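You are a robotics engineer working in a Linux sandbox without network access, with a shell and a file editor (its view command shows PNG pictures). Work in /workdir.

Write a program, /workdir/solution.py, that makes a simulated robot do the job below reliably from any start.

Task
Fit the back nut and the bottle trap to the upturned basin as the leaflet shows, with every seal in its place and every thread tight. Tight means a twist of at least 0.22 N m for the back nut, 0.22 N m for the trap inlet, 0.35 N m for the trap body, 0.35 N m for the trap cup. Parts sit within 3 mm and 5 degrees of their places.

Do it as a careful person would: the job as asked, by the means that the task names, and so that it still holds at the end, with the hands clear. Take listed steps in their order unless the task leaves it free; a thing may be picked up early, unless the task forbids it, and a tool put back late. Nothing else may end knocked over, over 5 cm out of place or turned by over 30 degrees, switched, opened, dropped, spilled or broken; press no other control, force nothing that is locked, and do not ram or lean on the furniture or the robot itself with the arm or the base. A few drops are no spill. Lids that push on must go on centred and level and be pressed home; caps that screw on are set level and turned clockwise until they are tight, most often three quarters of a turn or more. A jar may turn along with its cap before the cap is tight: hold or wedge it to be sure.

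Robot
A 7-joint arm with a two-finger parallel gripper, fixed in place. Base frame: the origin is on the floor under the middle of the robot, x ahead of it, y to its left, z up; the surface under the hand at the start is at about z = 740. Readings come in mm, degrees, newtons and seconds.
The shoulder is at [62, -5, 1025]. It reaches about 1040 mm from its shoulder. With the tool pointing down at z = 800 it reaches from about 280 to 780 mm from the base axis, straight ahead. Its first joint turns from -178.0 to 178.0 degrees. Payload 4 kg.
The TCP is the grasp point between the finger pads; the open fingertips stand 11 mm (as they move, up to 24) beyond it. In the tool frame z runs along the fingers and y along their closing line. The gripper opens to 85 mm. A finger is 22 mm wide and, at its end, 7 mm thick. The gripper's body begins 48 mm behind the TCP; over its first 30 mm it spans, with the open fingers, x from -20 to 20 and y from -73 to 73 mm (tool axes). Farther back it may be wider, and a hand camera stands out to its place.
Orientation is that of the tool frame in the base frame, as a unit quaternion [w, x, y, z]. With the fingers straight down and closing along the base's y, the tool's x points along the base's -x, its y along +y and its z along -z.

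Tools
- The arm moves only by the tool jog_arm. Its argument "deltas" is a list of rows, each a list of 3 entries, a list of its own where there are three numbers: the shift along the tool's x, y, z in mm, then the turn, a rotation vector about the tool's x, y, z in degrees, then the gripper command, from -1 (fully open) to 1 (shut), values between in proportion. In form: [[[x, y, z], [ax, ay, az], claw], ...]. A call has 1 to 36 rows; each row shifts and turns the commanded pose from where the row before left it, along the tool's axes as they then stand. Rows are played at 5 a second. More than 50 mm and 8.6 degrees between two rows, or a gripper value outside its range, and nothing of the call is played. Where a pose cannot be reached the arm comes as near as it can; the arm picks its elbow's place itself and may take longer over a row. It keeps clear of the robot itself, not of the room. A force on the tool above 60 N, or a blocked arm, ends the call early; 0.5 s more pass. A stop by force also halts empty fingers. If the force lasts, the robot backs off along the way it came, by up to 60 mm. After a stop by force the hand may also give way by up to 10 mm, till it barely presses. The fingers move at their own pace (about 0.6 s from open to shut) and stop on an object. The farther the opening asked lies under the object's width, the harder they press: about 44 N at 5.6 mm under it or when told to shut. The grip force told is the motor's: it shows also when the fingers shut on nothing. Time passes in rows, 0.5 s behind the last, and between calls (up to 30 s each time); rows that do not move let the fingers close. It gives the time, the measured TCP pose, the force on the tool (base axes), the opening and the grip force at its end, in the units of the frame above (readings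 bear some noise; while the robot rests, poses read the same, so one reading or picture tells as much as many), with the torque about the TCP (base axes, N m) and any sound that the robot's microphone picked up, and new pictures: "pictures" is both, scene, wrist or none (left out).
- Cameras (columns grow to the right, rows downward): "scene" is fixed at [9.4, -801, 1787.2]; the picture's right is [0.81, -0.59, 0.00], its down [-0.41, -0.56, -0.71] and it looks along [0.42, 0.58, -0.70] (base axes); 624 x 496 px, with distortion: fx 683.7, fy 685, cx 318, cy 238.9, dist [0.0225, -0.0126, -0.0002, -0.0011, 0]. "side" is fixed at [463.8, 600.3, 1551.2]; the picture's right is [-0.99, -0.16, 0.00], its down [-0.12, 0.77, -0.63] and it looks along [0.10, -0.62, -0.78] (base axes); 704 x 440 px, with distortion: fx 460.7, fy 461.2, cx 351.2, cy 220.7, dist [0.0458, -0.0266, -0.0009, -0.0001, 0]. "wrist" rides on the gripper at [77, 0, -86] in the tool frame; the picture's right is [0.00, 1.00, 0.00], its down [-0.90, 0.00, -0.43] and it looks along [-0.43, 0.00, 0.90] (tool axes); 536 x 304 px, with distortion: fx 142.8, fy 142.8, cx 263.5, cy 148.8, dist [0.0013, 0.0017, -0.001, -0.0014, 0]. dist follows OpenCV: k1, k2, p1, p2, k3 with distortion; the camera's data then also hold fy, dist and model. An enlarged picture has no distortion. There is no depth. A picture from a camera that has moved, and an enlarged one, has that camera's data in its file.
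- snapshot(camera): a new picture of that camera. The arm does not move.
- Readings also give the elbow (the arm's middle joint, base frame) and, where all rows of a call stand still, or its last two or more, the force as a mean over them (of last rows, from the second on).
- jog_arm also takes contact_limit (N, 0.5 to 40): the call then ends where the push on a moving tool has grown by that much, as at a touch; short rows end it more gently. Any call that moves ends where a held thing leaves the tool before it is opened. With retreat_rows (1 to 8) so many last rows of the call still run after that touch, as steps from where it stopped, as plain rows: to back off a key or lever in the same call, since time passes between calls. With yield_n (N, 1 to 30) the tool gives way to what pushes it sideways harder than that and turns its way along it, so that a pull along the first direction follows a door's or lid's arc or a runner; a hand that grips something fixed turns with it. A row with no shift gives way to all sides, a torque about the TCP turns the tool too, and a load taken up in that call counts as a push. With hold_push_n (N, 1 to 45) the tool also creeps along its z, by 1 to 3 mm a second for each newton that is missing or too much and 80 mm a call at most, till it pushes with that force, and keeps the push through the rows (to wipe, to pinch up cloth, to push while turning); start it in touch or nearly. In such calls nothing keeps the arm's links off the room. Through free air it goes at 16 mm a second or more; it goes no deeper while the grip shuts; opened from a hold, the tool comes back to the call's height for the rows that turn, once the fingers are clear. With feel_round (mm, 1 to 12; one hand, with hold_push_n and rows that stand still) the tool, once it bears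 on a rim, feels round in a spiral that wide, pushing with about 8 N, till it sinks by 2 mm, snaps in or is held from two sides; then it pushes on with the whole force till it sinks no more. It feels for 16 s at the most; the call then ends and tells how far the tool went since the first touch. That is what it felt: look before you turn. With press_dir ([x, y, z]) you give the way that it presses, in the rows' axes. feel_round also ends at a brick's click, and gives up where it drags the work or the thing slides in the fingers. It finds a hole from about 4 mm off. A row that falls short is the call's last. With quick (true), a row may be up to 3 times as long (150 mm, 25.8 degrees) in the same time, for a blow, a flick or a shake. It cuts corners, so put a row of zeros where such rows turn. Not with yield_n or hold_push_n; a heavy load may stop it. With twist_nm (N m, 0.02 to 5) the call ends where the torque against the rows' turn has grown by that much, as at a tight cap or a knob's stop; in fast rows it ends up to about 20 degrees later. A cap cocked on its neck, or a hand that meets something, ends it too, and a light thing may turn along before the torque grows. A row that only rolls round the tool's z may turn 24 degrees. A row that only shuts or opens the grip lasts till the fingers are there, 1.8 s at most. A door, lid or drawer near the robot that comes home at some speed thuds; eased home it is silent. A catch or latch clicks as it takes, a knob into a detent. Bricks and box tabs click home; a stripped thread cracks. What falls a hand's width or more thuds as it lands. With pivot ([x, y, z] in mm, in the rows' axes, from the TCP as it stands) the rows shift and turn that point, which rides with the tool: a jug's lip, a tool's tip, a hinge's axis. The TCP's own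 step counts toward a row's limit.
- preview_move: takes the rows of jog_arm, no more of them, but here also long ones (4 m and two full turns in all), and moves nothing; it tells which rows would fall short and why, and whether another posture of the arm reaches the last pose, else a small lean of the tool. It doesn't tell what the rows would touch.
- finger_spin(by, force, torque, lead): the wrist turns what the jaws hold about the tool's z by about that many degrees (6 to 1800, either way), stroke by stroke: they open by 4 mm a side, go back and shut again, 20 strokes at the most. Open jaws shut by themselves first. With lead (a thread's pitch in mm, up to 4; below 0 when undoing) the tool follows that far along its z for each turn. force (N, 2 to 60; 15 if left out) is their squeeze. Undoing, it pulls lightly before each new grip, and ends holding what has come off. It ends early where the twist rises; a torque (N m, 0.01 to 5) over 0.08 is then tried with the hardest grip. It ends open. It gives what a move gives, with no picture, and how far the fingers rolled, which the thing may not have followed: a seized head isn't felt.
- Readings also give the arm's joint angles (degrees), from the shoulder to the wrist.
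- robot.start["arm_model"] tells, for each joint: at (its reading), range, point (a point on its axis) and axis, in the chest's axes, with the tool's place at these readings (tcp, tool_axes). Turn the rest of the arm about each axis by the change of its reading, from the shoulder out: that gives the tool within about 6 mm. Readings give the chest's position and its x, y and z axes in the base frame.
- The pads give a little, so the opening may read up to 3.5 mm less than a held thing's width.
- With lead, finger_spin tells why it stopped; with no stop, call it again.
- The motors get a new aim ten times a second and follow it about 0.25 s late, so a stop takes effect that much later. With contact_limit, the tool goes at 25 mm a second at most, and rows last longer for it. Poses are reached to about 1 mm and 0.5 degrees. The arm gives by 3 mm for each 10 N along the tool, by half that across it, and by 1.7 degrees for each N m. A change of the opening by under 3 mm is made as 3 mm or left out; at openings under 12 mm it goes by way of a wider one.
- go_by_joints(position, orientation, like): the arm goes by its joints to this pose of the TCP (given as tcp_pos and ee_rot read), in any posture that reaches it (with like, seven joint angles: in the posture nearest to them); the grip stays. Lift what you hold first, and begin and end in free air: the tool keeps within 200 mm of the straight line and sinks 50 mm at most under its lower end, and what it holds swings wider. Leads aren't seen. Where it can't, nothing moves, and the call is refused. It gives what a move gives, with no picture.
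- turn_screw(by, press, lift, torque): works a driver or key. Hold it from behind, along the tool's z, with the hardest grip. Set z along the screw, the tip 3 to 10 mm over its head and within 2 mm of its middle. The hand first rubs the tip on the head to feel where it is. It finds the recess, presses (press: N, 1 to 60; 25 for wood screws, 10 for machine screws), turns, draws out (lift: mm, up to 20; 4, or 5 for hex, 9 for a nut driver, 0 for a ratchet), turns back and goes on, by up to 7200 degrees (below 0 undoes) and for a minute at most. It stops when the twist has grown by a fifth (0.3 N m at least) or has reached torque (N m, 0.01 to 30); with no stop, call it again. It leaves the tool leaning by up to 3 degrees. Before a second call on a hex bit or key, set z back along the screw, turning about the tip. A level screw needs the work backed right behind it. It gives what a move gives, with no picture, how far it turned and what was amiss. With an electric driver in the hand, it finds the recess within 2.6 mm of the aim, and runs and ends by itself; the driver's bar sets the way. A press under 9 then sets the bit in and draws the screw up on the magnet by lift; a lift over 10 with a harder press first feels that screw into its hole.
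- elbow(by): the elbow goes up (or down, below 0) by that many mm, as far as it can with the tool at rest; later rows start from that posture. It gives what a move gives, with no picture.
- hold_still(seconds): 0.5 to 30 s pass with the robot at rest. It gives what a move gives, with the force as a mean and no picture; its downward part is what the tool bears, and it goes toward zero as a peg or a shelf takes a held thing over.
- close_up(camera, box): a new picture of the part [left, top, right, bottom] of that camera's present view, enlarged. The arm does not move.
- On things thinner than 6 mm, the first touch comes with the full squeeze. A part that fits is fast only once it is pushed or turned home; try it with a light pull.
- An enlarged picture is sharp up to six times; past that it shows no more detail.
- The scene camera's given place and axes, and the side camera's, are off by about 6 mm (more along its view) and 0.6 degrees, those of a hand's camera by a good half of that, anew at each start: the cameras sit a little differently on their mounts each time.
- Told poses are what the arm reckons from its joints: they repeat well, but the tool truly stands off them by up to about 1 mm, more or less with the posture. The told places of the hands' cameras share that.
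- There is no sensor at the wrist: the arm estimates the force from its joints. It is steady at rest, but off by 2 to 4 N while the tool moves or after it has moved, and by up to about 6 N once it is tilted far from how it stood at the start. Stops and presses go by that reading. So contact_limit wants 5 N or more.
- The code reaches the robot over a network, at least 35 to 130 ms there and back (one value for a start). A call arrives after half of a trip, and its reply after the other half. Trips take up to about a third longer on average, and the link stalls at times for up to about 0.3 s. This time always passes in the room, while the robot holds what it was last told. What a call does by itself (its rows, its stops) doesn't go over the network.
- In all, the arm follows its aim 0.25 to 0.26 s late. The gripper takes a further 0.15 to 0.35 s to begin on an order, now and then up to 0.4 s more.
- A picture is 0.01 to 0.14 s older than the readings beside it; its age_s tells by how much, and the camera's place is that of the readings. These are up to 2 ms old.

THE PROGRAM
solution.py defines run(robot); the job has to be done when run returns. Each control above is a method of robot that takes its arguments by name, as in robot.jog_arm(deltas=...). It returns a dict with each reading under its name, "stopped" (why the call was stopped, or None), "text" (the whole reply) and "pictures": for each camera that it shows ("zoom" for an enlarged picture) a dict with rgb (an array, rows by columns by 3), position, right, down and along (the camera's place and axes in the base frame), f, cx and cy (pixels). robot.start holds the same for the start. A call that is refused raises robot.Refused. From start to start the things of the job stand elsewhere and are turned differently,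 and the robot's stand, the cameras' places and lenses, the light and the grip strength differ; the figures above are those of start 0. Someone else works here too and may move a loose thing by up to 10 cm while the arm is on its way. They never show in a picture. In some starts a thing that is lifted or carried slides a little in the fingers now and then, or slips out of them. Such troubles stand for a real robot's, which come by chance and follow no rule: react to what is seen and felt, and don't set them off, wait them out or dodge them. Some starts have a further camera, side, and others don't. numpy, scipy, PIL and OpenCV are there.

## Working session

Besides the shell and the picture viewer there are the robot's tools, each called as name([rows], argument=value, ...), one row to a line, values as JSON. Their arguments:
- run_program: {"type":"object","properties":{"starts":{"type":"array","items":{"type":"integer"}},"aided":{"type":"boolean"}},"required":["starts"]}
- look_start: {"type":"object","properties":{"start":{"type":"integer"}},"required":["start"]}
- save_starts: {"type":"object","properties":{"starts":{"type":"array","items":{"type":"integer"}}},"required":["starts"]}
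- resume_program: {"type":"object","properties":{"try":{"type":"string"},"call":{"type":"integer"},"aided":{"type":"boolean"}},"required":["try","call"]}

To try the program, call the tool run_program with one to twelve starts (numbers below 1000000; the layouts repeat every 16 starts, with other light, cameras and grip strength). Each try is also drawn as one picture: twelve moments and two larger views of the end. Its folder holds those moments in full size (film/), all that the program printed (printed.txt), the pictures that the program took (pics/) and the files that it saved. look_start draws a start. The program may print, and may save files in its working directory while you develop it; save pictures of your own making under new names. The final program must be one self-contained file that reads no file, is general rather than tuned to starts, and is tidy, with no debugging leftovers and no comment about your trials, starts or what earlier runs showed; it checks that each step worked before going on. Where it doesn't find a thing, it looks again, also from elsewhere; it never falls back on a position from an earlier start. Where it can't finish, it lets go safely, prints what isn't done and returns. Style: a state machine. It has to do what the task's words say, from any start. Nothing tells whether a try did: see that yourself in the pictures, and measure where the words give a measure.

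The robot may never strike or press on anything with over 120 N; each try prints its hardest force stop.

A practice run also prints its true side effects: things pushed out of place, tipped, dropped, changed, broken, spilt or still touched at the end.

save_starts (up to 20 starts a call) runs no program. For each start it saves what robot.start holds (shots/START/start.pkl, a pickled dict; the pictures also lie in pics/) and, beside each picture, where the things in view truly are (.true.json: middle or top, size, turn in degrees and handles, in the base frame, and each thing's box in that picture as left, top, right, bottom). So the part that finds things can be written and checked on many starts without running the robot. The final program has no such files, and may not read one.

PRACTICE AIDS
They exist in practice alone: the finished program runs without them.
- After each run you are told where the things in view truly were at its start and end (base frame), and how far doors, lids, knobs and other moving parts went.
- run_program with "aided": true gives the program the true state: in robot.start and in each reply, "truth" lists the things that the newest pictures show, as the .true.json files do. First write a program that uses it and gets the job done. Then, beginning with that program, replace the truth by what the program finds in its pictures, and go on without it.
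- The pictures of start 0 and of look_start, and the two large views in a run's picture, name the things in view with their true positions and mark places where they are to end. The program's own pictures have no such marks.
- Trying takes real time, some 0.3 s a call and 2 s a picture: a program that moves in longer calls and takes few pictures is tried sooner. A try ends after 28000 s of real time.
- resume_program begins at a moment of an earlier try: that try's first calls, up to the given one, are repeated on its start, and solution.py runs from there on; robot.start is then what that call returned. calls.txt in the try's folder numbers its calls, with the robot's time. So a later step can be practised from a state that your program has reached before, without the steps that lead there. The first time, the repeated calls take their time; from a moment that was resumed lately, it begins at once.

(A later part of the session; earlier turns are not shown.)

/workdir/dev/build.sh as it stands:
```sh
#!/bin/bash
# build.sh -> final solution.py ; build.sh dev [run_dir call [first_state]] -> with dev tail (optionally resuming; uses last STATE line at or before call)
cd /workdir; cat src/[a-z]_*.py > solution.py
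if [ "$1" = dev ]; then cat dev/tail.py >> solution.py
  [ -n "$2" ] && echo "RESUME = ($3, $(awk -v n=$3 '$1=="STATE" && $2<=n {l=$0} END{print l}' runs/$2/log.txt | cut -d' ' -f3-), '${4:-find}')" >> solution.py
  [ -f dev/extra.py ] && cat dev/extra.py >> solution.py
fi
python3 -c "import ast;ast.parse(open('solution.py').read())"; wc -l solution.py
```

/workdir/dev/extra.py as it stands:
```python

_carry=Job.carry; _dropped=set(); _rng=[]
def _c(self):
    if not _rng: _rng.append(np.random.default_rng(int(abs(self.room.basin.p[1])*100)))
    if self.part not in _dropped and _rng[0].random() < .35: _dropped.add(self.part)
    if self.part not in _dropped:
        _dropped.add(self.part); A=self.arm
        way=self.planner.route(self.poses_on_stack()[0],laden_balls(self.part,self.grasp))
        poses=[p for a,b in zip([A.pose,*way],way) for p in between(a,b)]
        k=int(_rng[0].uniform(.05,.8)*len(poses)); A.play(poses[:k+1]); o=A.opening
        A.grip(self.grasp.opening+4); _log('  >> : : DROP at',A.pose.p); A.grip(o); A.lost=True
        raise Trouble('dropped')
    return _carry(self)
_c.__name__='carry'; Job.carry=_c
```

```bash
cd /workdir && cat src/g_*.py; cat dev/tail.py
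```

```text
# ---------------------------------------------------------------- the job

# Rounds of pictures over the table: the camera's distance from the base, its height over the table,
# its direction relative to outward, and the bearings at which it stops.
SURVEYS = ((630, 445, 90, (38, 16, -6, -26, -44)),
           (760, 400, 0, (-48, -28, -8, 12, 36)),
           (520, 420, -90, (62, 42, 22, 2, -18, -38, -58)))

# Views of the waste stub: the camera's direction relative to outward, the tool's lean,
# and where the stub is from the camera in the tool's axes.
CALIBRATION_VIEWS = ((90, 0, (0, 0, 135)), (90, 0, (-50, 90, 200)), (30, 0, (-30, -70, 150)), (-30, 0, (-30, 70, 150)),
                     (-90, 0, (-50, -90, 200)), (-90, 0, (0, 0, 135)), (-90, 20, (0, 0, 150)))

TRIES_PER_PART = 20


class Job:
    """The state machine. Each state is a method that returns the next one, or None at the end."""

    def __init__(self, robot):
        self.robot, self.room, self.arm = robot, Room(), Arm(robot)
        self.planner = Planner(self.room, self.arm)
        self.grasp = None
        self.staging = None
        self.pictures = []
        self.calibrated = self.tight = False
        self.surveys = self.tries = 0

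    def run(self):
        state = self.begin
        while state:
            try:
                state = state()
            except (Trouble, self.robot.Refused) as trouble:
                print(f'{self.part.name if self.part else "end"}: {state.__name__}: {trouble}')
                state = self.after_trouble(state)

    def after_trouble(self, state):
        self.tries += 1
        if state == self.finish or self.tries > TRIES_PER_PART + 3:
            return self.report
        return self.let_go if state == self.set_down else self.recover

    @property
    def waiting(self):
        return [part for part in LEAFLET_ORDER if part not in self.room.fitted]

    @property
    def part(self):
        return next(iter(self.waiting), None)

    # ------------------------------------------------------------ helpers

    def travel(self, goal):
        balls = laden_balls(self.part, self.grasp) if self.grasp else hand_balls(self.arm.opening)
        way = self.planner.route(goal, balls)
        if not way:
            raise Trouble('there is no clear way')
        self.arm.move(*way)
        self.arm.raise_elbow()
        if np.linalg.norm(self.arm.pose.p - goal.p) > 12 or angle_between(self.arm.pose.axis, goal.axis) > 4:
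            raise Trouble('the arm fell short')
        self.check_grip()

    def check_grip(self):
        if self.grasp and not self.arm.holding(self.grasp.width):
            raise Trouble('the fingers do not hold it')

    def on_the_stack(self):
        """Whether the held part is so far down on the stack that it cannot fall off."""
        foot = self.arm.pose @ self.grasp.tool.inv.p
        return np.linalg.norm(level(foot - self.room.basin.p)) < 12 and foot[2] < self.room.stack_top() - 6

    def look(self, point, radius, **options):
        """Close pictures of a point from three sides."""
        self.arm.grip(OPEN)
        pictures = []
        for pose in self.planner.views(point, 3, without=self.waiting, **options):
            self.travel(pose)
            pictures.append(self.arm.picture(point, radius))
        return pictures

    def examine(self, part, place):
        """Looks at a place for a part; the tall parts are alike in colour, so they are told apart by shape."""
        pictures = self.look(place, 58 if part.flat else 68)
        if len(pictures) > 1:
            self.room.recognise([part] if part.flat else [other for other in self.waiting if not other.flat], pictures, place)

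    def close_on(self, grasp):
        """Shuts the fingers. A limp washer that buckles round its peg is let spring back and gripped anew."""
        buckles = self.part.limp and not grasp.pinch
        for _ in range(4 if buckles else 1):
            self.arm.grip(grasp.opening)
            self.arm.grip(grasp.width if self.part.soft else grasp.width - 5.6 if buckles else 0)
            if self.arm.holding(grasp.width):
                break

    def release(self):
        """Opens the fingers; a squashed seal is let out by steps, so that it does not spring away."""
        grasp, self.grasp = self.grasp, None
        if grasp and self.part.soft:
            for opening in np.arange(self.arm.width + 3.2, self.part.grip_width + 3, 3.2):
                self.arm.grip(opening)
        self.arm.grip(grasp.opening if grasp else self.arm.width + 6)

    def rise_clear(self, height):
        """Goes straight up until the fingertips are over a height."""
        rise = max(height + 12 - lowest(hand_balls(self.arm.width), self.arm.pose), 0)
        self.arm.move(within_reach(self.arm.pose.moved(rise * Z)), step=15)

    def parking(self):
        """A pose well above everything, at the arm's present bearing."""
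        bearing = np.clip(heading(self.arm.pose.p), -60, 60)
        return Pose(480 * towards(bearing) + (self.room.table + 360) * Z, hand(bearing + 90))

    def over_stack(self, height, width, yaws=BEARINGS):
        """The handiest upright pose on the stack's axis with the fingertips at a height."""
        anchor = level(self.room.basin.p) + height * Z
        return min((tool_at(anchor, towards(yaw), -Z, width) for yaw in yaws), key=self.planner.effort)

    def reach_down(self, height, opening, bearing, force):
        """Lowers the fingers astride the stack, along a bearing, until they touch or their tips are at a height."""
        self.arm.grip(opening)
        tool = self.over_stack(height, opening, (bearing, bearing + 180))
        hover = tool.moved((self.room.stack_top() + 20 - height) * Z)
        self.travel(hover)
        self.arm.settle(hover)
        self.arm.feel(tool, force)

    # ------------------------------------------------------------ states: getting to know the room

    def begin(self):
        self.arm.grip(OPEN)
        self.arm.unwind(self.parking())
        return self.survey

    def survey(self):
        """Takes a round of pictures, another round each time, and finds the large things in them."""
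        radius, height, yaw, bearings = SURVEYS[self.surveys % len(SURVEYS)]
        self.surveys += 1
        self.arm.grip(OPEN)
        self.pictures = []
        for bearing in bearings:
            R = hand(bearing + yaw)
            self.travel(within_reach(Pose(radius * towards(bearing) + (self.room.table + height) * Z - R @ self.arm.mount.p, R)))
            self.pictures.append(self.arm.wide_picture())
        if self.calibrated:
            return self.search
        self.room.find_basin(self.pictures)
        if self.room.basin:
            self.room.find_leaflet(self.pictures)
        if not self.room.leaflet:
            raise Trouble('the basin and the leaflet are not in the pictures')
        return self.calibrate

    def calibrate(self):
        """Finds the waste stub exactly, and with it how the camera sits on its mount."""
        top = self.room.basin.p + STUB_TOP * Z
        pictures, sightings = [], []
        for yaw, lean, offset in CALIBRATION_VIEWS:
            R = hand(heading(top) + yaw, lean * np.cross(unit(level(top)), Z))
            self.travel(within_reach(Pose(top - R @ (offset + self.arm.mount.p), R)))
            picture = self.arm.picture(top, 38)
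            shifts = grid(np.zeros(3), 14, 1.2) + np.arange(-12, 13, 4)[:, None, None, None] * Z
            pose, share = best_fit(STUB_BORE, search(STUB_BORE, [Pose(top)], [picture], shifts, 1.2, 2), [picture],
                                   UPRIGHT, (2, 1.2, 0.8, 0.6), 1.5)
            if share > 0.4:
                pictures.append(picture)
                sightings.append(pose.p)
        if len(pictures) < 5:
            raise Trouble('the waste stub is not clear in the pictures')
        top = calibrate(pictures, sightings, top[2])[0]
        top, correction, misfit = calibrate(pictures, sightings, self.touch_stub(top))
        if misfit > 0.7:
            raise Trouble('the views of the waste stub do not agree')
        self.arm.correction, self.room.table, self.calibrated = correction, top[2] - STUB_TOP, True
        self.room.basin = Pose(top - STUB_TOP * Z, self.room.basin.R)
        for picture in self.pictures:
            picture.pose = picture.pose @ correction
        self.room.find_leaflet(self.pictures)
        return self.search

    def touch_stub(self, top):
        """The height of the stub's rim, by a touch with both fingertips."""
        self.arm.grip(32)
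        hover = tool_at(top + 12 * Z, unit(level(top)), -Z, 32)
        hover = min((hover, hover.turned(180 * Z, hover.p)), key=self.planner.effort)
        self.travel(hover)
        self.arm.settle(hover)
        short = self.arm.feel(hover.moved(-22 * Z))
        height = self.arm.pose.p[2] - tip(self.arm.width)
        self.arm.move(hover)
        if not 2 < short < 18:
            raise Trouble('the waste stub is not where it was seen')
        return height

    def search(self):
        """Takes a close look at the likely places of each part whose place is not known."""
        self.room.find_board(self.pictures)
        seen = []
        for part in sorted(self.waiting, key=lambda part: not part.flat):
            if part not in self.room.loose:
                for place in self.room.likely_places(part, self.pictures)[:5]:
                    if part.flat or all(np.linalg.norm(place - other) > 30 for other in seen):
                        self.examine(part, place)
                        seen += [] if part.flat else [place]
                    if part in self.room.loose:
                        break
        if self.part in self.room.loose:
            return self.find
        self.tries += 2
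        return self.check if self.tries <= TRIES_PER_PART else self.finish

    # ------------------------------------------------------------ states: taking a part

    def find(self):
        """Looks afresh at the place where the part was last known to be."""
        if self.tries > TRIES_PER_PART:
            return self.finish
        if self.part in self.room.loose:
            self.examine(self.part, self.room.loose.pop(self.part) @ self.part.middle)
        if self.part not in self.room.loose:
            return self.survey
        self.surveys = 0
        stubborn = len(self.planner.failed) % 4 == 3
        if self.part.limp and self.room.on_peg(self.part) and (self.part.thin or stubborn):
            return self.unseat
        return self.nudge if stubborn and not self.room.threaded(self.part) else self.pick

    def nudge(self):
        """Pushes a part that cannot be taken where it lies a little way aside."""
        poses = None if self.room.threaded(self.part) else self.planner.nudge(self.part)
        if not poses:
            raise Trouble('there is no way to take it')
        self.planner.failed.append(poses[1])
        self.arm.grip(0)
        self.travel(poses[0])
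        if self.arm.feel(poses[1]) < 5:
            self.arm.feel(poses[2], 10)
        self.room.loose[self.part] = self.room.loose[self.part].moved(0.7 * level(self.arm.pose.p - poses[1].p))
        self.arm.move(self.arm.pose.moved(poses[0].p - poses[1].p), step=15)
        self.tries += 1
        return self.find

    def unseat(self):
        """A limp seal on its peg offers no hold, so a fingertip first lifts one side onto the peg."""
        poses = self.planner.scoop(self.part)
        if not poses:
            raise Trouble('there is no room to lift its edge')
        self.arm.grip(30)
        self.travel(poses[0])
        self.arm.settle(poses[0])
        if self.arm.feel(poses[1]) > 3:
            raise Trouble('the finger met something on the way down')
        self.arm.settle(poses[1])
        self.arm.move(*poses[2:-1], step=5)
        self.arm.move(poses[-1], step=15)
        self.tries += 1
        return self.find

    def pick(self):
        part = self.part
        grasp, self.staging = self.planner.grasp_to_fit(part), None
        if not grasp:
            grasp, self.staging = self.planner.grasp_to_shift(part)
        if not grasp:
            return self.nudge
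        self.arm.grip(grasp.opening)
        self.travel(approach(part, self.room.loose[part], grasp)[0])
        picture = self.arm.picture(self.room.loose[part] @ part.middle, 52)
        if not self.room.confirm(part, picture, self.arm.pose, self.arm.width):
            raise Trouble('it is no longer where it was seen')
        hover, tool = approach(part, self.room.loose[part], grasp)
        self.planner.failed.append(tool)
        self.arm.settle(hover)
        if self.arm.feel(tool.moved(-Z if part.height < 6 else 0 * Z), 8) > 3.5:
            self.arm.move(hover, step=15)
            raise Trouble('the fingers met something on the way in')
        self.close_on(grasp)
        self.grasp, self.tight = grasp, False
        del self.room.loose[part]
        self.check_grip()
        self.arm.move(self.arm.pose.moved(25 * Z), step=8)
        self.check_grip()
        self.planner.failed.pop()
        return self.set_down if self.staging else self.carry

    def set_down(self):
        """Puts the held part on the table: as planned, or upright at the nearest free spot."""
        part = self.part
        pose = self.staging or self.planner.put_down(part, self.grasp, self.planner.free_spots(part, self.arm.pose.p), [np.eye(3)])[1]
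        if not pose:
            raise Trouble('there is no place to set it down')
        tool = pose @ self.grasp.tool
        self.travel(tool.moved(18 * Z))
        self.arm.settle(tool.moved(18 * Z))
        self.arm.feel(tool.moved(-4 * Z), 6)
        self.release()
        self.room.loose[part] = pose
        self.arm.move(self.arm.pose.moved(-50 * tool.axis), step=15)
        self.tries += 1
        return self.find

    # ------------------------------------------------------------ states: fitting a part

    def carry(self):
        """Brings the part over the stack and looks how it sits in the fingers now."""
        self.travel(self.poses_on_stack()[0])
        self.arm.settle(self.poses_on_stack()[0])
        held = self.arm.pose @ self.grasp.tool.inv
        picture = self.arm.picture(held @ self.part.middle, 45)
        held = self.room.in_hand(self.part, held, picture, self.arm.pose, self.arm.width)
        if not held:
            raise Trouble('it is not seen in the fingers')
        self.grasp = replace(self.grasp, tool=held.inv @ self.arm.pose)
        return self.place

    def poses_on_stack(self):
        poses = self.planner.put_on(self.part, self.grasp)
        if not poses:
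            raise Trouble('it cannot be put on as it is held')
        return poses

    def place(self):
        """Lowers the part until it bears, and lets go. One that stops short is helped to find its way by feel."""
        part = self.part
        hover, tool = self.poses_on_stack()
        if self.grasp.pinch:
            slack = part.pinch_level / 2 or np.inf
        else:
            slack = 10 if part.flat and not part.torque else 3.5
        self.arm.move(hover, step=10)
        self.arm.settle(hover)
        self.arm.feel(tool.moved(-3 * Z))
        if self.arm.pose.p[2] > tool.p[2] + slack:
            self.arm.feel_round()
            self.arm.feel(tool.moved(-3 * Z))
        short = self.arm.pose.p[2] > tool.p[2] + slack
        if short and not self.grasp.pinch and not self.on_the_stack():
            self.arm.move(self.arm.pose.moved((hover.p[2] - self.arm.pose.p[2]) * Z), step=8)
            self.tries += 1
            return self.carry if self.tries % 3 else self.recover
        self.release()
        if part.torque and not short:
            return self.tighten
        self.rise_clear(self.room.stack_top() + part.height)
        return self.check

    def tighten(self):
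        part = self.part
        foot = self.room.goal(part).p[2] + part.run_in
        self.arm.grip(part.grip_width + 14)
        tool = self.over_stack(foot + part.grip_level, part.grip_width)
        if np.linalg.norm(level(self.arm.pose.p - tool.p)) > 20:
            self.travel(tool.moved(35 * Z))
        self.arm.move(tool, step=8)
        self.arm.settle(tool)
        turned = 0
        for _ in range(4):
            degrees, self.tight = self.arm.spin(part.torque)
            turned += degrees
            if self.tight or turned > 1800:
                break
        self.arm.grip(part.grip_width + 14)
        self.rise_clear(foot + part.height)
        self.tries += not self.tight
        return self.check

    def check(self):
        """Looks at the stack to see whether the part is on it, and how."""
        part, goal = self.part, self.room.goal(self.part)
        pose = self.room.on_stack(part, self.look(goal @ part.middle + 10 * Z, 55, distance=200, slant=40))
        if pose is None:
            return self.survey
        offset, proud = np.linalg.norm(level(pose.p - goal.p)), pose.p[2] - goal.p[2]
        centred = offset < 3 and pose.tilt < (10 if proud < 1 else 5)
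        if centred and proud < 2.8 and (self.tight or not part.torque):
            self.room.fitted[part] = goal
            self.tight, self.tries, self.surveys, self.planner.failed = False, 0, 0, []
            return self.find if self.part else self.finish
        self.tries += 1
        self.room.loose[part] = pose
        if self.tries > TRIES_PER_PART:
            return self.finish
        if centred and part.torque and proud < part.run_in + 3:
            del self.room.loose[part]
            return self.tighten
        if part.torque or not part.flat or pose.tilt > 50 or offset > 14 or self.tries % 8 == 0:
            return self.pick
        return self.press if offset < 2 or self.tries % 3 else self.centre

    def centre(self):
        """Centres a ring that lies askew on the stack by closing the fingers round it."""
        part = self.part
        pose = self.room.loose.pop(part)
        height = max((pose @ part.skin)[:, 2].min() - 3, self.room.goal(part).p[2] + 1)
        self.reach_down(height, 2 * part.radius + 26, heading(pose.p - self.room.basin.p), 8)
        for opening in (8, 4, 0, 10):
            self.arm.grip(2 * part.radius + opening)
        self.rise_clear(self.room.stack_top() + part.height)
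        return self.check

    def press(self):
        """Pushes down the high side of a ring that has jammed on its way down."""
        part = self.part
        pose = self.room.loose.pop(part)
        opening = 2 * part.bore - (8 if self.tries % 2 else 0.5)
        self.reach_down(self.room.goal(part).p[2] + part.height, opening, heading(pose.axis), 24)
        self.rise_clear(self.room.stack_top() + part.height)
        return self.check

    # ------------------------------------------------------------ states: troubles and the end

    def recover(self):
        """After a trouble: what is still held is set down; what is not is looked for."""
        if self.grasp and self.arm.holding(self.grasp.width) and not self.on_the_stack():
            self.staging = None
            return self.set_down
        return self.let_go

    def let_go(self):
        """Opens the fingers and backs away; then looks for the part under the hand, or on the stack if that is near."""
        held, place = self.grasp, self.arm.pose.p
        self.release()
        self.arm.move(within_reach(self.arm.pose.moved(-40 * self.arm.pose.axis)), step=15)
        if self.arm.contorted():
            self.rise_clear(self.room.table + 330)
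            self.arm.unwind(self.parking())
        if not self.calibrated:
            return self.survey if self.tries <= TRIES_PER_PART else self.finish
        if (held or self.part not in self.room.loose) and np.linalg.norm(level(place - self.room.basin.p)) < 100:
            return self.check
        if held:
            self.room.loose[self.part] = self.room.resting(self.part, np.eye(3), place + 15 * self.arm.pose.axis)
        return self.find

    def finish(self):
        self.travel(self.parking())
        return self.report

    def report(self):
        print('Not done: ' + ', '.join(part.name for part in self.waiting) if self.waiting else 'The trap is fitted.')


def run(robot):
    Job(robot).run()


# ================= DEV ONLY =================
import pickle as _pk, time as _t, builtins as _b
np.set_printoptions(precision=1, suppress=True, linewidth=200)
_N = {BLACK:'thick black washer'}
class _Spy:
    def __init__(s, r): s.r = r; s.n = 0; s.truth = {}; s.clock = 0; s.note(r.start); s.start = r.start; s.Refused = r.Refused
    def note(s, x):
        for t in x.get('truth') or []: s.truth[t['name']] = t
        s.clock = x.get('clock', s.clock); s.gf = x.get('grip_force', 0); return x
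    def __getattr__(s, k):
        def f(**kw):
            x = getattr(s.r, k)(**kw); s.n += 1
            ex = [l for l in x['text'].split('\n') if l.startswith(('heard', 'out of reach', 'fingers rolled', 'felt', 'feel')) or (l.startswith('stopped') and 'as much as was asked' not in l)]
            if ex or 'feel_round' in kw: _log('     !', k, 'FEELROUND' if 'feel_round' in kw else '', [l[:110] for l in ex])
            return s.note(x)
        return f
_F = open('log.txt', 'w'); _S = []; _K = [0]
def _log(*a): _b.print(*a, file=_F, flush=True)
def print(*a): _log('  >>', *a); str(a[0]).startswith(('Not done', 'The trap')) and _b.print(a[0])
def _short(p): return p.name.replace('trap ', '').replace('back ', '').replace('dip ', '').split()[0] if p else '-'
def _err(part, pose):
    t = _S[0].truth.get(_N.get(part, part.name))
    if t is None or pose is None: return ''
    pts = pose @ part.skin; m = pose @ part.middle + (11.3 * pose.R[:, 0] if part is BODY else 0)
    return 'err%s tilt%.0f/%d' % (m - t['centre'], pose.tilt, t['tilt']) + (' yaw%.0f/%d' % (heading(pose.R[:, 0]), t['yaw']) if part is BODY else '')
def _save(tag, pics, part=None, pose=None, screens=(), **extra):
    _K[0] += 1; name = 'z%03d_%s' % (_K[0], tag); ims = []
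    for p in pics:
        im = p.rgb[:, :, ::-1].copy()
        if pose is not None:
            for u, v in p.project(outline(part.solids, pose, p.pose.p, 2, screens)[0]):
                if 1 <= u < im.shape[1] - 1 and 1 <= v < im.shape[0] - 1: im[int(v + .5), int(u + .5)] = (0, 255, 255)
        ims.append(im)
    if ims: cv2.imwrite(name + '.jpg', np.hstack(ims), [1, 93])
    enc = lambda q: None if q is None else (q.p, q.R)
    R = _S[1].room
    _pk.dump(dict(pics=[dict(rgb=p.rgb, position=p.pose.p, right=p.pose.R[:, 0], down=p.pose.R[:, 1], along=p.pose.R[:, 2], f=p.f, cx=p.centre[0], cy=p.centre[1]) for p in pics],
        part=part and part.name, pose=enc(pose), truth=dict(_S[0].truth), tool=enc(_S[1].arm.pose), width=_S[1].arm.width,
        room=dict(table=R.table, white=R.white, basin=enc(R.basin), leaflet=enc(R.leaflet), board=enc(R.board), loose={p.name: enc(q) for p, q in R.loose.items()}, fitted={p.name: enc(q) for p, q in R.fitted.items()}),
        **{k: enc(v) if isinstance(v, Pose) else v for k, v in extra.items()}), open(name + '.pkl', 'wb'))
    return name[:4]
def _wrap(cls, name, after):
    f = getattr(cls, name)
    def g(self, *a, **k):
        before = dict(self.loose) if cls is Room else None
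        r = f(self, *a, **k); after(self, r, before, *a, **k); return r
    setattr(cls, name, g)
def _fs(tool, w): return [(finger_blocks(w), tool)]
def _sh(R, part, pose, pics, screens=None): return -1 if pose is None else even_support(part.solids, pose, pics, R.stack([part]))[0] if screens is None else support(part.solids, pose, pics, 2, screens)
_wrap(Room, 'recognise', lambda R, r, b, parts, pics, place: _log('   ', _save('rec_' + _short(r or parts[0]), pics, r, R.loose.get(r), place=place, parts=[p.name for p in parts]), 'recognise', _short(r), place if r is None else R.loose[r].p, r and '%.2f' % _sh(R, r, R.loose[r], pics), r and _err(r, R.loose[r])))
_wrap(Room, 'confirm', lambda R, r, b, part, pic, tool, w: _log('   ', _save('con_' + _short(part), [pic], part, R.loose[part], _fs(tool, w), before=b[part]), 'confirm', r, R.loose[part].p - b[part].p, '%.2f' % _sh(R, part, R.loose[part], [pic], _fs(tool, w)), _err(part, R.loose[part])))
_wrap(Room, 'in_hand', lambda R, r, b, part, ex, pic, tool, w: _log('   ', _save('hand_' + _short(part), [pic], part, r, _fs(tool, w), expected=ex), 'in_hand', r and (r @ part.middle - ex @ part.middle) @ tool.R, r and swing(ex.axis, r.axis) @ tool.R, '%.2f' % (_sh(R, part, r, [pic.widened(38.8 / w)], _fs(tool, 38.8)) if part.soft else _sh(R, part, r, [pic], _fs(tool, w))), _err(part, r), 'exp', _err(part, ex)))
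_wrap(Room, 'on_stack', lambda R, r, b, part, pics: _log('   ', _save('chk_' + _short(part), pics, part, r, R.stack([part])), 'on_stack', r and r.p - R.goal(part).p, '%.2f' % _sh(R, part, r, pics), _err(part, r or R.goal(part))))
_wrap(Room, 'find_board', lambda R, r, b, pics: _log('   ', _save('sur', pics), 'board', R.board and R.board.p))
_wrap(Arm, 'feel', lambda A, r, b, pose, *a: _log('    feel left', pose.p - A.pose.p))
def _gl(P, g, part, to=None): _log('    grasp', g and 'pitch %d open %d lean %.0f' % (180 - g.tool.tilt, g.opening, 180 - (P.room.loose[part] @ g.tool).tilt), to and '-> %s tilt %.0f lean %.0f' % (to.p, to.tilt, 180 - (to @ g.tool).tilt) or '')
_wrap(Planner, 'grasp_to_fit', lambda P, r, b, part: _gl(P, r, part))
_wrap(Planner, 'grasp_to_shift', lambda P, r, b, part: _gl(P, r[0], part, r[1]))
_cal = calibrate
def calibrate(*a):
    r = _cal(*a); _log('    cal', len(a[0]), r[0], r[1].p, Rotation.from_matrix(r[1].R).as_rotvec(degrees=True), '%.2f' % r[2]); return r
def _state(name):
    f = getattr(Job, name)
    def g(self):
        _log('#%d t%.0f %s %s w%.1f tries%d g%.0f' % (_S[0].n, _S[0].clock, name.upper(), _short(self.part), self.arm.width, self.tries, _S[0].gf))
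        dj = self.arm.joints - posture(self.arm.pose)[0]
        if np.abs(dj).max() > 45: _log('    joints', self.arm.joints.round(), 'off', dj.round())
        R = self.room; enc = lambda q: None if q is None else (q.p.tolist(), q.R.tolist())
        if name == 'find': _log('STATE', _S[0].n, repr(dict(table=float(R.table), white=R.white.tolist(), basin=enc(R.basin), leaflet=enc(R.leaflet), board=enc(R.board), corr=enc(self.arm.correction), opening=float(self.arm.opening), loose={p.name: enc(q) for p, q in R.loose.items()}, fitted=len(R.fitted))))
        return f(self)
    g.__name__ = name; setattr(Job, name, g)
for _n in 'begin survey calibrate search find nudge unseat pick set_down carry place tighten check centre press recover let_go finish'.split(): _state(_n)
RESUME = None
def run(robot):
    _S[:] = [_Spy(robot)]
    if 'wrist' not in robot.start['pictures']: _S[0].start = dict(robot.start, pictures=robot.snapshot(camera='wrist')['pictures'])
    job = Job(_S[0]); _S.append(job); t0 = _t.process_time()
    if RESUME:
        n, d, first = RESUME; _S[0].n += n; R = job.room; dec = lambda q: q and Pose(*q)
        R.table, R.white, R.basin, R.leaflet, R.board = d['table'], np.array(d['white']), dec(d['basin']), dec(d['leaflet']), dec(d['board'])
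        R.loose = {p: dec(d['loose'][p.name]) for p in LEAFLET_ORDER if p.name in d['loose']}; R.fitted = {p: R.goal(p) for p in LEAFLET_ORDER[:d['fitted']]}
        job.arm.correction, job.arm.opening, job.calibrated, job.begin = dec(d['corr']), min(job.arm.width, 85) if first != 'find' else d['opening'], True, getattr(job, first)
    try: job.run()
    except Exception:
        import traceback; _log(traceback.format_exc()); _b.print(traceback.format_exc()[-900:])
    _b.print('calls', _S[0].n, 'clock %.0f cpu %.0f' % (_S[0].clock, _t.process_time() - t0))
```

```bash
cd /workdir && rm -f dev/extra.py && dev/build.sh && cp -r src dev/src_058 && tail -5 solution.py
```

```text
1697 solution.py
        print('Not done: ' + ', '.join(part.name for part in self.waiting) if self.waiting else 'The trap is fitted.')


def run(robot):
    Job(robot).run()
```

run_program(starts=[100,101,102,103,104,105,106,107])

```text
start 100: the program ran to its end; ended at 1413 s after 545 calls; force stops 0; side effects: none; picture: runs/058_start100/film.png
truly, at the start (base frame, mm): thick black washer middle [492.0, 147.0, 764.0], turned -100.0 degrees; white washer middle [597.0, 230.0, 762.0], turned -100.0 degrees; blue seal middle [678.0, 33.0, 745.0], turned 85.0 degrees; red seal middle [509.0, 246.0, 762.0], turned -100.0 degrees; dip tube middle [419.0, -333.0, 770.0], turned -128.0 degrees; green seal middle [669.0, 117.0, 762.0], turned -100.0 degrees; back nut middle [724.0, 262.0, 755.0], turned 134.0 degrees; trap inlet middle [449.0, -252.0, 763.0], turned -152.0 degrees; trap body middle [517.0, -445.0, 767.0], turned -163.0 degrees; trap cup middle [613.0, -337.0, 764.0], turned 76.0 degrees; seal board middle [589.0, 181.0, 751.0], turned -100.0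 degrees
truly, at the end (base frame, mm): thick black washer middle [618.0, -150.0, 814.0], turned -101.0 degrees; white washer middle [618.0, -150.0, 820.0], turned -100.0 degrees; blue seal middle [617.0, -149.0, 853.0], turned 90.0 degrees; red seal middle [618.0, -150.0, 865.0], turned -91.0 degrees; dip tube middle [618.0, -150.0, 927.0], turned -102.0 degrees; green seal middle [619.0, -149.0, 925.0], turned -104.0 degrees; back nut middle [618.0, -150.0, 829.0], turned 91.0 degrees; trap inlet middle [618.0, -150.0, 866.0], turned -177.0 degrees; trap body middle [618.0, -161.0, 903.0], turned -89.0 degrees; trap cup middle [618.0, -150.0, 951.0], turned -117.0 degrees
green seal: press: stopped in row 3: the held thing left the tool; the commanded pose is now the measured one
The trap is fitted.

start 101: the program ran to its end; ended at 1429 s after 560 calls; force stops 0; side effects: none; picture: runs/058_start101/film.png
truly, at the start (base frame, mm): thick black washer middle [549.0, 108.0, 764.0], turned -79.0 degrees; white washer middle [619.0, 224.0, 762.0], turned -79.0 degrees; blue seal middle [407.0, -152.0, 745.0], turned 56.0 degrees; red seal middle [530.0, 207.0, 762.0], turned -79.0 degrees; dip tube middle [495.0, -433.0, 770.0], turned -2.0 degrees; green seal middle [726.0, 142.0, 762.0], turned -79.0 degrees; back nut middle [624.0, 140.0, 759.0], turned 64.0 degrees; trap inlet middle [616.0, -578.0, 763.0], turned -140.0 degrees; trap body middle [506.0, -336.0, 767.0], turned -70.0 degrees; trap cup middle [687.0, -338.0, 764.0], turned 147.0 degrees
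truly, at the end (base frame, mm): thick black washer middle [619.0, -150.0, 814.0], turned -94.0 degrees; white washer middle [618.0, -150.0, 820.0], turned -79.0 degrees; blue seal middle [618.0, -150.0, 853.0], turned 60.0 degrees; red seal middle [618.0, -150.0, 865.0], turned -118.0 degrees; dip tube middle [618.0, -150.0, 927.0], turned -4.0 degrees; green seal middle [619.0, -150.0, 925.0], turned -89.0 degrees; back nut middle [618.0, -150.0, 829.0], turned 34.0 degrees; trap inlet middle [618.0, -150.0, 866.0], turned -137.0 degrees; trap body middle [618.0, -161.0, 903.0], turned -91.0 degrees; trap cup middle [618.0, -150.0, 951.0], turned -43.0 degrees
blue seal: pick: the fingers do not hold it
The trap is fitted.

start 102: the program ran to its end; ended at 1473 s after 569 calls; force stops 0; side effects: none; picture: runs/058_start102/film.png
truly, at the start (base frame, mm): thick black washer middle [533.0, 189.0, 764.0], turned -83.0 degrees; white washer middle [610.0, 299.0, 762.0], turned -83.0 degrees; blue seal middle [659.0, 114.0, 745.0], turned 171.0 degrees; red seal middle [521.0, 288.0, 762.0], turned -83.0 degrees; dip tube middle [672.0, -233.0, 770.0], turned -178.0 degrees; green seal middle [712.0, 212.0, 762.0], turned -83.0 degrees; back nut middle [587.0, 108.0, 747.0], turned 179.0 degrees; trap inlet middle [617.0, -505.0, 763.0], turned -179.0 degrees; trap body middle [528.0, -372.0, 767.0], turned -171.0 degrees; trap cup middle [904.0, -280.0, 764.0], turned -36.0 degrees
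truly, at the end (base frame, mm): thick black washer middle [719.0, -50.0, 814.0], turned -97.0 degrees; white washer middle [718.0, -51.0, 820.0], turned -129.0 degrees; blue seal middle [718.0, -51.0, 853.0], turned 178.0 degrees; red seal middle [719.0, -50.0, 865.0], turned -160.0 degrees; dip tube middle [718.0, -50.0, 927.0], turned -144.0 degrees; green seal middle [718.0, -49.0, 925.0], turned -104.0 degrees; back nut middle [718.0, -50.0, 829.0], turned 166.0 degrees; trap inlet middle [718.0, -50.0, 866.0], turned -180.0 degrees; trap body middle [718.0, -61.0, 903.0], turned -89.0 degrees; trap cup middle [718.0, -50.0, 951.0], turned -169.0 degrees
The trap is fitted.

start 103: the program ran to its end; ended at 1780 s after 673 calls; force stops 0; side effects: none; picture: runs/058_start103/film.png
truly, at the start (base frame, mm): thick black washer middle [522.0, 51.0, 764.0], turned -92.0 degrees; white washer middle [616.0, 148.0, 762.0], turned -92.0 degrees; blue seal middle [405.0, -72.0, 745.0], turned -76.0 degrees; red seal middle [526.0, 151.0, 762.0], turned -92.0 degrees; dip tube middle [531.0, -320.0, 770.0], turned -102.0 degrees; green seal middle [702.0, 45.0, 762.0], turned -92.0 degrees; back nut middle [492.0, 271.0, 747.0], turned 67.0 degrees; trap inlet middle [460.0, -274.0, 763.0], turned 105.0 degrees; trap body middle [691.0, -422.0, 767.0], turned 104.0 degrees; trap cup middle [507.0, -439.0, 764.0], turned -137.0 degrees; seal board middle [614.0, 98.0, 751.0], turned -92.0 degrees
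truly, at the end (base frame, mm): thick black washer middle [618.0, -149.0, 814.0], turned -93.0 degrees; white washer middle [617.0, -149.0, 820.0], turned -97.0 degrees; blue seal middle [618.0, -150.0, 853.0], turned -41.0 degrees; red seal middle [618.0, -151.0, 865.0], turned -112.0 degrees; dip tube middle [618.0, -151.0, 927.0], turned -106.0 degrees; green seal middle [618.0, -150.0, 925.0], turned -93.0 degrees; back nut middle [618.0, -150.0, 829.0], turned 66.0 degrees; trap inlet middle [618.0, -150.0, 866.0], turned 76.0 degrees; trap body middle [618.0, -161.0, 903.0], turned -91.0 degrees; trap cup middle [618.0, -150.0, 951.0], turned 34.0 degrees
black washer: pick: the fingers do not hold it
blue seal: pick: stopped in row 3: the held thing left the tool; the commanded pose is now the measured one
trap inlet: carry: stopped in row 6: the held thing left the tool; the commanded pose is now the measured one
trap inlet: pick: stopped in row 4: the held thing left the tool; the commanded pose is now the measured one
trap body: pick: it is no longer where it was seen
The trap is fitted.

start 104: the program ran to its end; ended at 1535 s after 594 calls; force stops 0; side effects: none; picture: runs/058_start104/film.png
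truly, at the start (base frame, mm): thick black washer middle [511.0, 161.0, 764.0], turned -79.0 degrees; white washer middle [580.0, 276.0, 762.0], turned -79.0 degrees; blue seal middle [479.0, 73.0, 745.0], turned -32.0 degrees; red seal middle [492.0, 259.0, 762.0], turned -79.0 degrees; dip tube middle [674.0, -319.0, 770.0], turned -59.0 degrees; green seal middle [688.0, 195.0, 762.0], turned -79.0 degrees; back nut middle [613.0, 420.0, 747.0], turned 38.0 degrees; trap inlet middle [622.0, -230.0, 763.0], turned 82.0 degrees; trap body middle [541.0, -322.0, 767.0], turned 86.0 degrees; trap cup middle [752.0, -390.0, 764.0], turned 84.0 degrees
truly, at the end (base frame, mm): thick black washer middle [667.0, 0.0, 814.0], turned -93.0 degrees; white washer middle [667.0, 0.0, 820.0], turned -94.0 degrees; blue seal middle [668.0, 1.0, 853.0], turned -33.0 degrees; red seal middle [668.0, 0.0, 865.0], turned -83.0 degrees; dip tube middle [668.0, 0.0, 927.0], turned -19.0 degrees; green seal middle [668.0, 0.0, 925.0], turned -88.0 degrees; back nut middle [668.0, 0.0, 829.0], turned -7.0 degrees; trap inlet middle [668.0, 0.0, 866.0], turned 95.0 degrees; trap body middle [668.0, -11.0, 903.0], turned -88.0 degrees; trap cup middle [668.0, 0.0, 951.0], turned -105.0 degrees; seal board middle [592.0, 223.0, 751.0], turned -80.0 degrees
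The trap is fitted.

start 105: the program ran to its end; ended at 1319 s after 462 calls; force stops 0; side effects: none; picture: runs/058_start105/film.png
truly, at the start (base frame, mm): thick black washer middle [496.0, 117.0, 764.0], turned -83.0 degrees; white washer middle [573.0, 227.0, 762.0], turned -83.0 degrees; blue seal middle [566.0, 75.0, 752.0], turned 24.0 degrees; red seal middle [484.0, 216.0, 762.0], turned -83.0 degrees; dip tube middle [699.0, -351.0, 770.0], turned -171.0 degrees; green seal middle [674.0, 139.0, 762.0], turned -83.0 degrees; back nut middle [714.0, 221.0, 757.0], turned 29.0 degrees; trap inlet middle [650.0, -280.0, 763.0], turned -140.0 degrees; trap body middle [496.0, -181.0, 767.0], turned 11.0 degrees; trap cup middle [641.0, -467.0, 764.0], turned -142.0 degrees
truly, at the end (base frame, mm): thick black washer middle [718.0, -99.0, 814.0], turned -113.0 degrees; white washer middle [718.0, -100.0, 820.0], turned -113.0 degrees; blue seal middle [721.0, -101.0, 864.0], turned 76.0 degrees; red seal middle [484.0, 216.0, 762.0], turned -83.0 degrees; dip tube middle [699.0, -351.0, 770.0], turned -171.0 degrees; green seal middle [674.0, 139.0, 762.0], turned -83.0 degrees; back nut middle [718.0, -100.0, 829.0], turned 15.0 degrees; trap inlet middle [650.0, -280.0, 763.0], turned -140.0 degrees; trap body middle [496.0, -181.0, 767.0], turned 11.0 degrees; trap cup middle [641.0, -467.0, 764.0], turned -142.0 degrees
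back nut: pick: it is no longer where it was seen
blue seal: nudge: there is no way to take it
blue seal: nudge: there is no way to take it
Not done: blue seal, trap inlet, red seal, trap body, dip tube, green seal, trap cup

start 106: the program ran to its end; ended at 1424 s after 549 calls; force stops 0; side effects: none; picture: runs/058_start106/film.png
truly, at the start (base frame, mm): thick black washer middle [449.0, 172.0, 764.0], turned -100.0 degrees; white washer middle [555.0, 255.0, 762.0], turned -100.0 degrees; blue seal middle [450.0, 12.0, 745.0], turned -148.0 degrees; red seal middle [466.0, 270.0, 762.0], turned -100.0 degrees; dip tube middle [668.0, -401.0, 770.0], turned 3.0 degrees; green seal middle [627.0, 142.0, 762.0], turned -100.0 degrees; back nut middle [708.0, 219.0, 754.0], turned 31.0 degrees; trap inlet middle [486.0, -385.0, 763.0], turned 157.0 degrees; trap body middle [671.0, -492.0, 767.0], turned -94.0 degrees; trap cup middle [601.0, -321.0, 764.0], turned 169.0 degrees; seal board middle [546.0, 206.0, 751.0], turned -100.0 degrees
truly, at the end (base frame, mm): thick black washer middle [618.0, -100.0, 814.0], turned -129.0 degrees; white washer middle [618.0, -100.0, 820.0], turned -129.0 degrees; blue seal middle [618.0, -99.0, 853.0], turned -142.0 degrees; red seal middle [619.0, -100.0, 865.0], turned -106.0 degrees; dip tube middle [618.0, -100.0, 927.0], turned -6.0 degrees; green seal middle [618.0, -99.0, 925.0], turned -115.0 degrees; back nut middle [618.0, -100.0, 829.0], turned 104.0 degrees; trap inlet middle [618.0, -100.0, 866.0], turned 156.0 degrees; trap body middle [618.0, -111.0, 903.0], turned -88.0 degrees; trap cup middle [618.0, -100.0, 951.0], turned -23.0 degrees; seal board middle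 [548.0, 202.0, 751.0], turned -100.0 degrees
back nut: pick: it is no longer where it was seen
The trap is fitted.

start 107: the program ran to its end; ended at 1574 s after 610 calls; force stops 0; side effects: none; picture: runs/058_start107/film.png
truly, at the start (base frame, mm): thick black washer middle [550.0, 118.0, 764.0], turned -95.0 degrees; white washer middle [648.0, 210.0, 762.0], turned -95.0 degrees; blue seal middle [412.0, 13.0, 745.0], turned -29.0 degrees; red seal middle [559.0, 218.0, 762.0], turned -95.0 degrees; dip tube middle [581.0, -334.0, 770.0], turned -115.0 degrees; green seal middle [729.0, 103.0, 762.0], turned -95.0 degrees; back nut middle [427.0, 178.0, 747.0], turned -154.0 degrees; trap inlet middle [490.0, -332.0, 763.0], turned -39.0 degrees; trap body middle [752.0, -415.0, 767.0], turned 168.0 degrees; trap cup middle [440.0, -65.0, 764.0], turned 2.0 degrees
truly, at the end (base frame, mm): thick black washer middle [619.0, -150.0, 814.0], turned -93.0 degrees; white washer middle [618.0, -151.0, 820.0], turned -95.0 degrees; blue seal middle [618.0, -150.0, 853.0], turned -90.0 degrees; red seal middle [618.0, -150.0, 865.0], turned -95.0 degrees; dip tube middle [618.0, -150.0, 927.0], turned -87.0 degrees; green seal middle [618.0, -149.0, 925.0], turned -82.0 degrees; back nut middle [618.0, -150.0, 829.0], turned 179.0 degrees; trap inlet middle [618.0, -150.0, 866.0], turned -42.0 degrees; trap body middle [619.0, -161.0, 903.0], turned -84.0 degrees; trap cup middle [618.0, -150.0, 951.0], turned 178.0 degrees
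dip tube: pick: it is no longer where it was seen
The trap is fitted.
```

View /workdir/runs/058_start105/film.png

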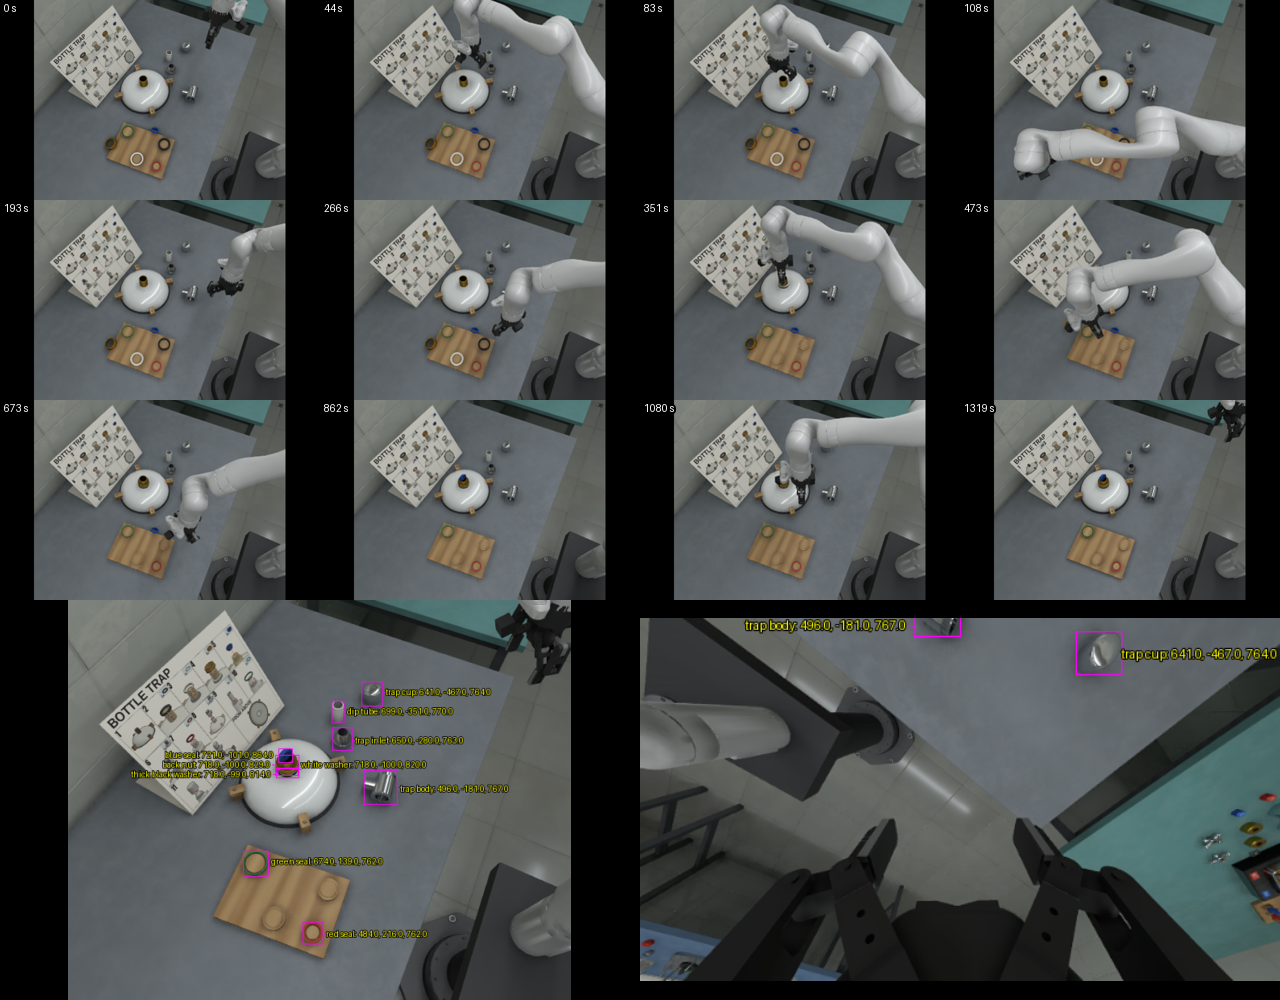

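```bash
cd /workdir && ls runs/058_start105 runs/058_start105/pics | head -150 | tr '\n' ' '; echo; wc -l runs/058_start105/calls.txt; sed -n '195,300p' runs/058_start105/calls.txt | cut -c1-170
```

```text
runs/058_start105: calls.txt film film.png pics printed.txt solution.py  runs/058_start105/pics: 000_scene.json 000_scene.png 000_side.json 000_side.png 000_wrist.json 000_wrist.png 004_zoom.json 004_zoom.png 007_zoom.json 007_zoom.png 009_zoom.json 009_zoom.png 012_zoom.json 012_zoom.png 014_zoom.json 014_zoom.png 017_zoom.json 017_zoom.png 019_zoom.json 019_zoom.png 021_zoom.json 021_zoom.png 024_zoom.json 024_zoom.png 026_zoom.json 026_zoom.png 029_zoom.json 029_zoom.png 031_zoom.json 031_zoom.png 041_zoom.json 041_zoom.png 044_zoom.json 044_zoom.png 046_zoom.json 046_zoom.png 049_zoom.json 049_zoom.png 051_zoom.json 051_zoom.png 054_zoom.json 054_zoom.png 056_zoom.json 056_zoom.png 058_zoom.json 058_zoom.png 061_zoom.json 061_zoom.png 064_zoom.json 064_zoom.png 066_zoom.json 066_zoom.png 068_zoom.json 068_zoom.png 071_zoom.json 071_zoom.png 073_zoom.json 073_zoom.png 075_zoom.json 075_zoom.png 077_zoom.json 077_zoom.png 080_zoom.json 080_zoom.png 082_zoom.json 082_zoom.png 084_zoom.json 084_zoom.png 086_zoom.json 086_zoom.png 089_zoom.json 089_zoom.png 092_zoom.json 092_zoom.png 094_zoom.json 094_zoom.png 096_zoom.json 096_zoom.png 099_zoom.json 099_zoom.png 101_zoom.json 101_zoom.png 103_zoom.json 103_zoom.png 106_zoom.json 106_zoom.png 108_zoom.json 108_zoom.png 110_zoom.json 110_zoom.png 113_zoom.json 113_zoom.png 115_zoom.json 115_zoom.png 117_zoom.json 117_zoom.png 120_zoom.json 120_zoom.png 132_zoom.json 132_zoom.png 143_zoom.json 143_zoom.png 145_zoom.json 145_zoom.png 147_zoom.json 147_zoom.png 150_zoom.json 150_zoom.png 152_zoom.json 152_zoom.png 154_zoom.json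 154_zoom.png 157_zoom.json 157_zoom.png 169_zoom.json 169_zoom.png 180_zoom.json 180_zoom.png 182_zoom.json 182_zoom.png 184_zoom.json 184_zoom.png 186_zoom.json 186_zoom.png 188_zoom.json 188_zoom.png 191_zoom.json 191_zoom.png 195_zoom.json 195_zoom.png 200_zoom.json 200_zoom.png 202_zoom.json 202_zoom.png 204_zoom.json 204_zoom.png 207_zoom.json 207_zoom.png 209_zoom.json 209_zoom.png 211_zoom.json 
462 runs/058_start105/calls.txt
195 480.6 s close_up
196 482.6 s jog_arm
197 482.7 s close_up
198 484.8 s jog_arm
199 484.8 s close_up
200 487.2 s jog_arm
201 489.5 s jog_arm
202 489.6 s close_up
203 490.5 s jog_arm
204 491.3 s jog_arm
205 492.1 s jog_arm
206 494.9 s jog_arm
207 496.5 s jog_arm
208 497.9 s jog_arm
209 501.3 s jog_arm
210 502.3 s jog_arm
211 503.0 s jog_arm
212 504.6 s jog_arm
213 504.6 s close_up
214 505.8 s jog_arm
215 506.6 s jog_arm
216 507.4 s jog_arm
217 508.1 s jog_arm
218 511.8 s jog_arm
219 512.9 s jog_arm
220 514.2 s jog_arm
221 515.2 s jog_arm
222 516.0 s jog_arm
223 516.7 s jog_arm
224 517.5 s jog_arm
225 579.8 s finger_spin
226 616.6 s finger_spin
227 617.4 s jog_arm
228 618.4 s jog_arm
229 619.5 s jog_arm
230 621.5 s jog_arm
231 621.6 s close_up
232 624.2 s jog_arm
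233 624.2 s close_up
234 627.9 s jog_arm
235 628.0 s close_up
236 639.1 s jog_arm
237 639.2 s close_up
238 641.2 s jog_arm
239 641.3 s close_up
240 644.7 s jog_arm
241 644.8 s close_up
242 673.1 s jog_arm
243 675.1 s jog_arm
244 675.2 s close_up
245 676.1 s jog_arm
246 676.9 s jog_arm
247 677.7 s jog_arm
248 680.3 s jog_arm
249 681.6 s jog_arm
250 683.0 s jog_arm
251 685.6 s jog_arm
252 686.4 s jog_arm
253 687.3 s jog_arm
254 688.1 s jog_arm
255 688.2 s close_up
256 689.4 s jog_arm
257 690.1 s jog_arm
258 690.9 s jog_arm
259 694.0 s jog_arm
260 695.3 s jog_arm
261 696.5 s jog_arm
262 698.4 s jog_arm
263 700.1 s jog_arm
264 701.4 s jog_arm
265 702.6 s jog_arm
266 703.6 s jog_arm
267 704.9 s jog_arm
268 707.9 s jog_arm
269 708.0 s close_up
270 710.4 s jog_arm
271 710.5 s close_up
272 713.2 s jog_arm
273 713.3 s close_up
274 733.7 s jog_arm
275 733.8 s close_up
276 736.3 s jog_arm
277 736.4 s close_up
278 739.0 s jog_arm
279 739.0 s close_up
280 742.0 s jog_arm
281 742.1 s close_up
282 744.1 s jog_arm
283 744.2 s close_up
284 755.9 s jog_arm
285 756.0 s close_up
286 758.6 s jog_arm
287 758.7 s close_up
288 762.1 s jog_arm
289 762.2 s close_up
290 781.5 s jog_arm
291 781.5 s close_up
292 784.5 s jog_arm
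293 784.6 s close_up
294 786.8 s jog_arm
295 786.9 s close_up
296 789.1 s jog_arm
297 789.2 s close_up
298 791.9 s jog_arm
299 792.0 s close_up
300 805.3 s jog_arm
```

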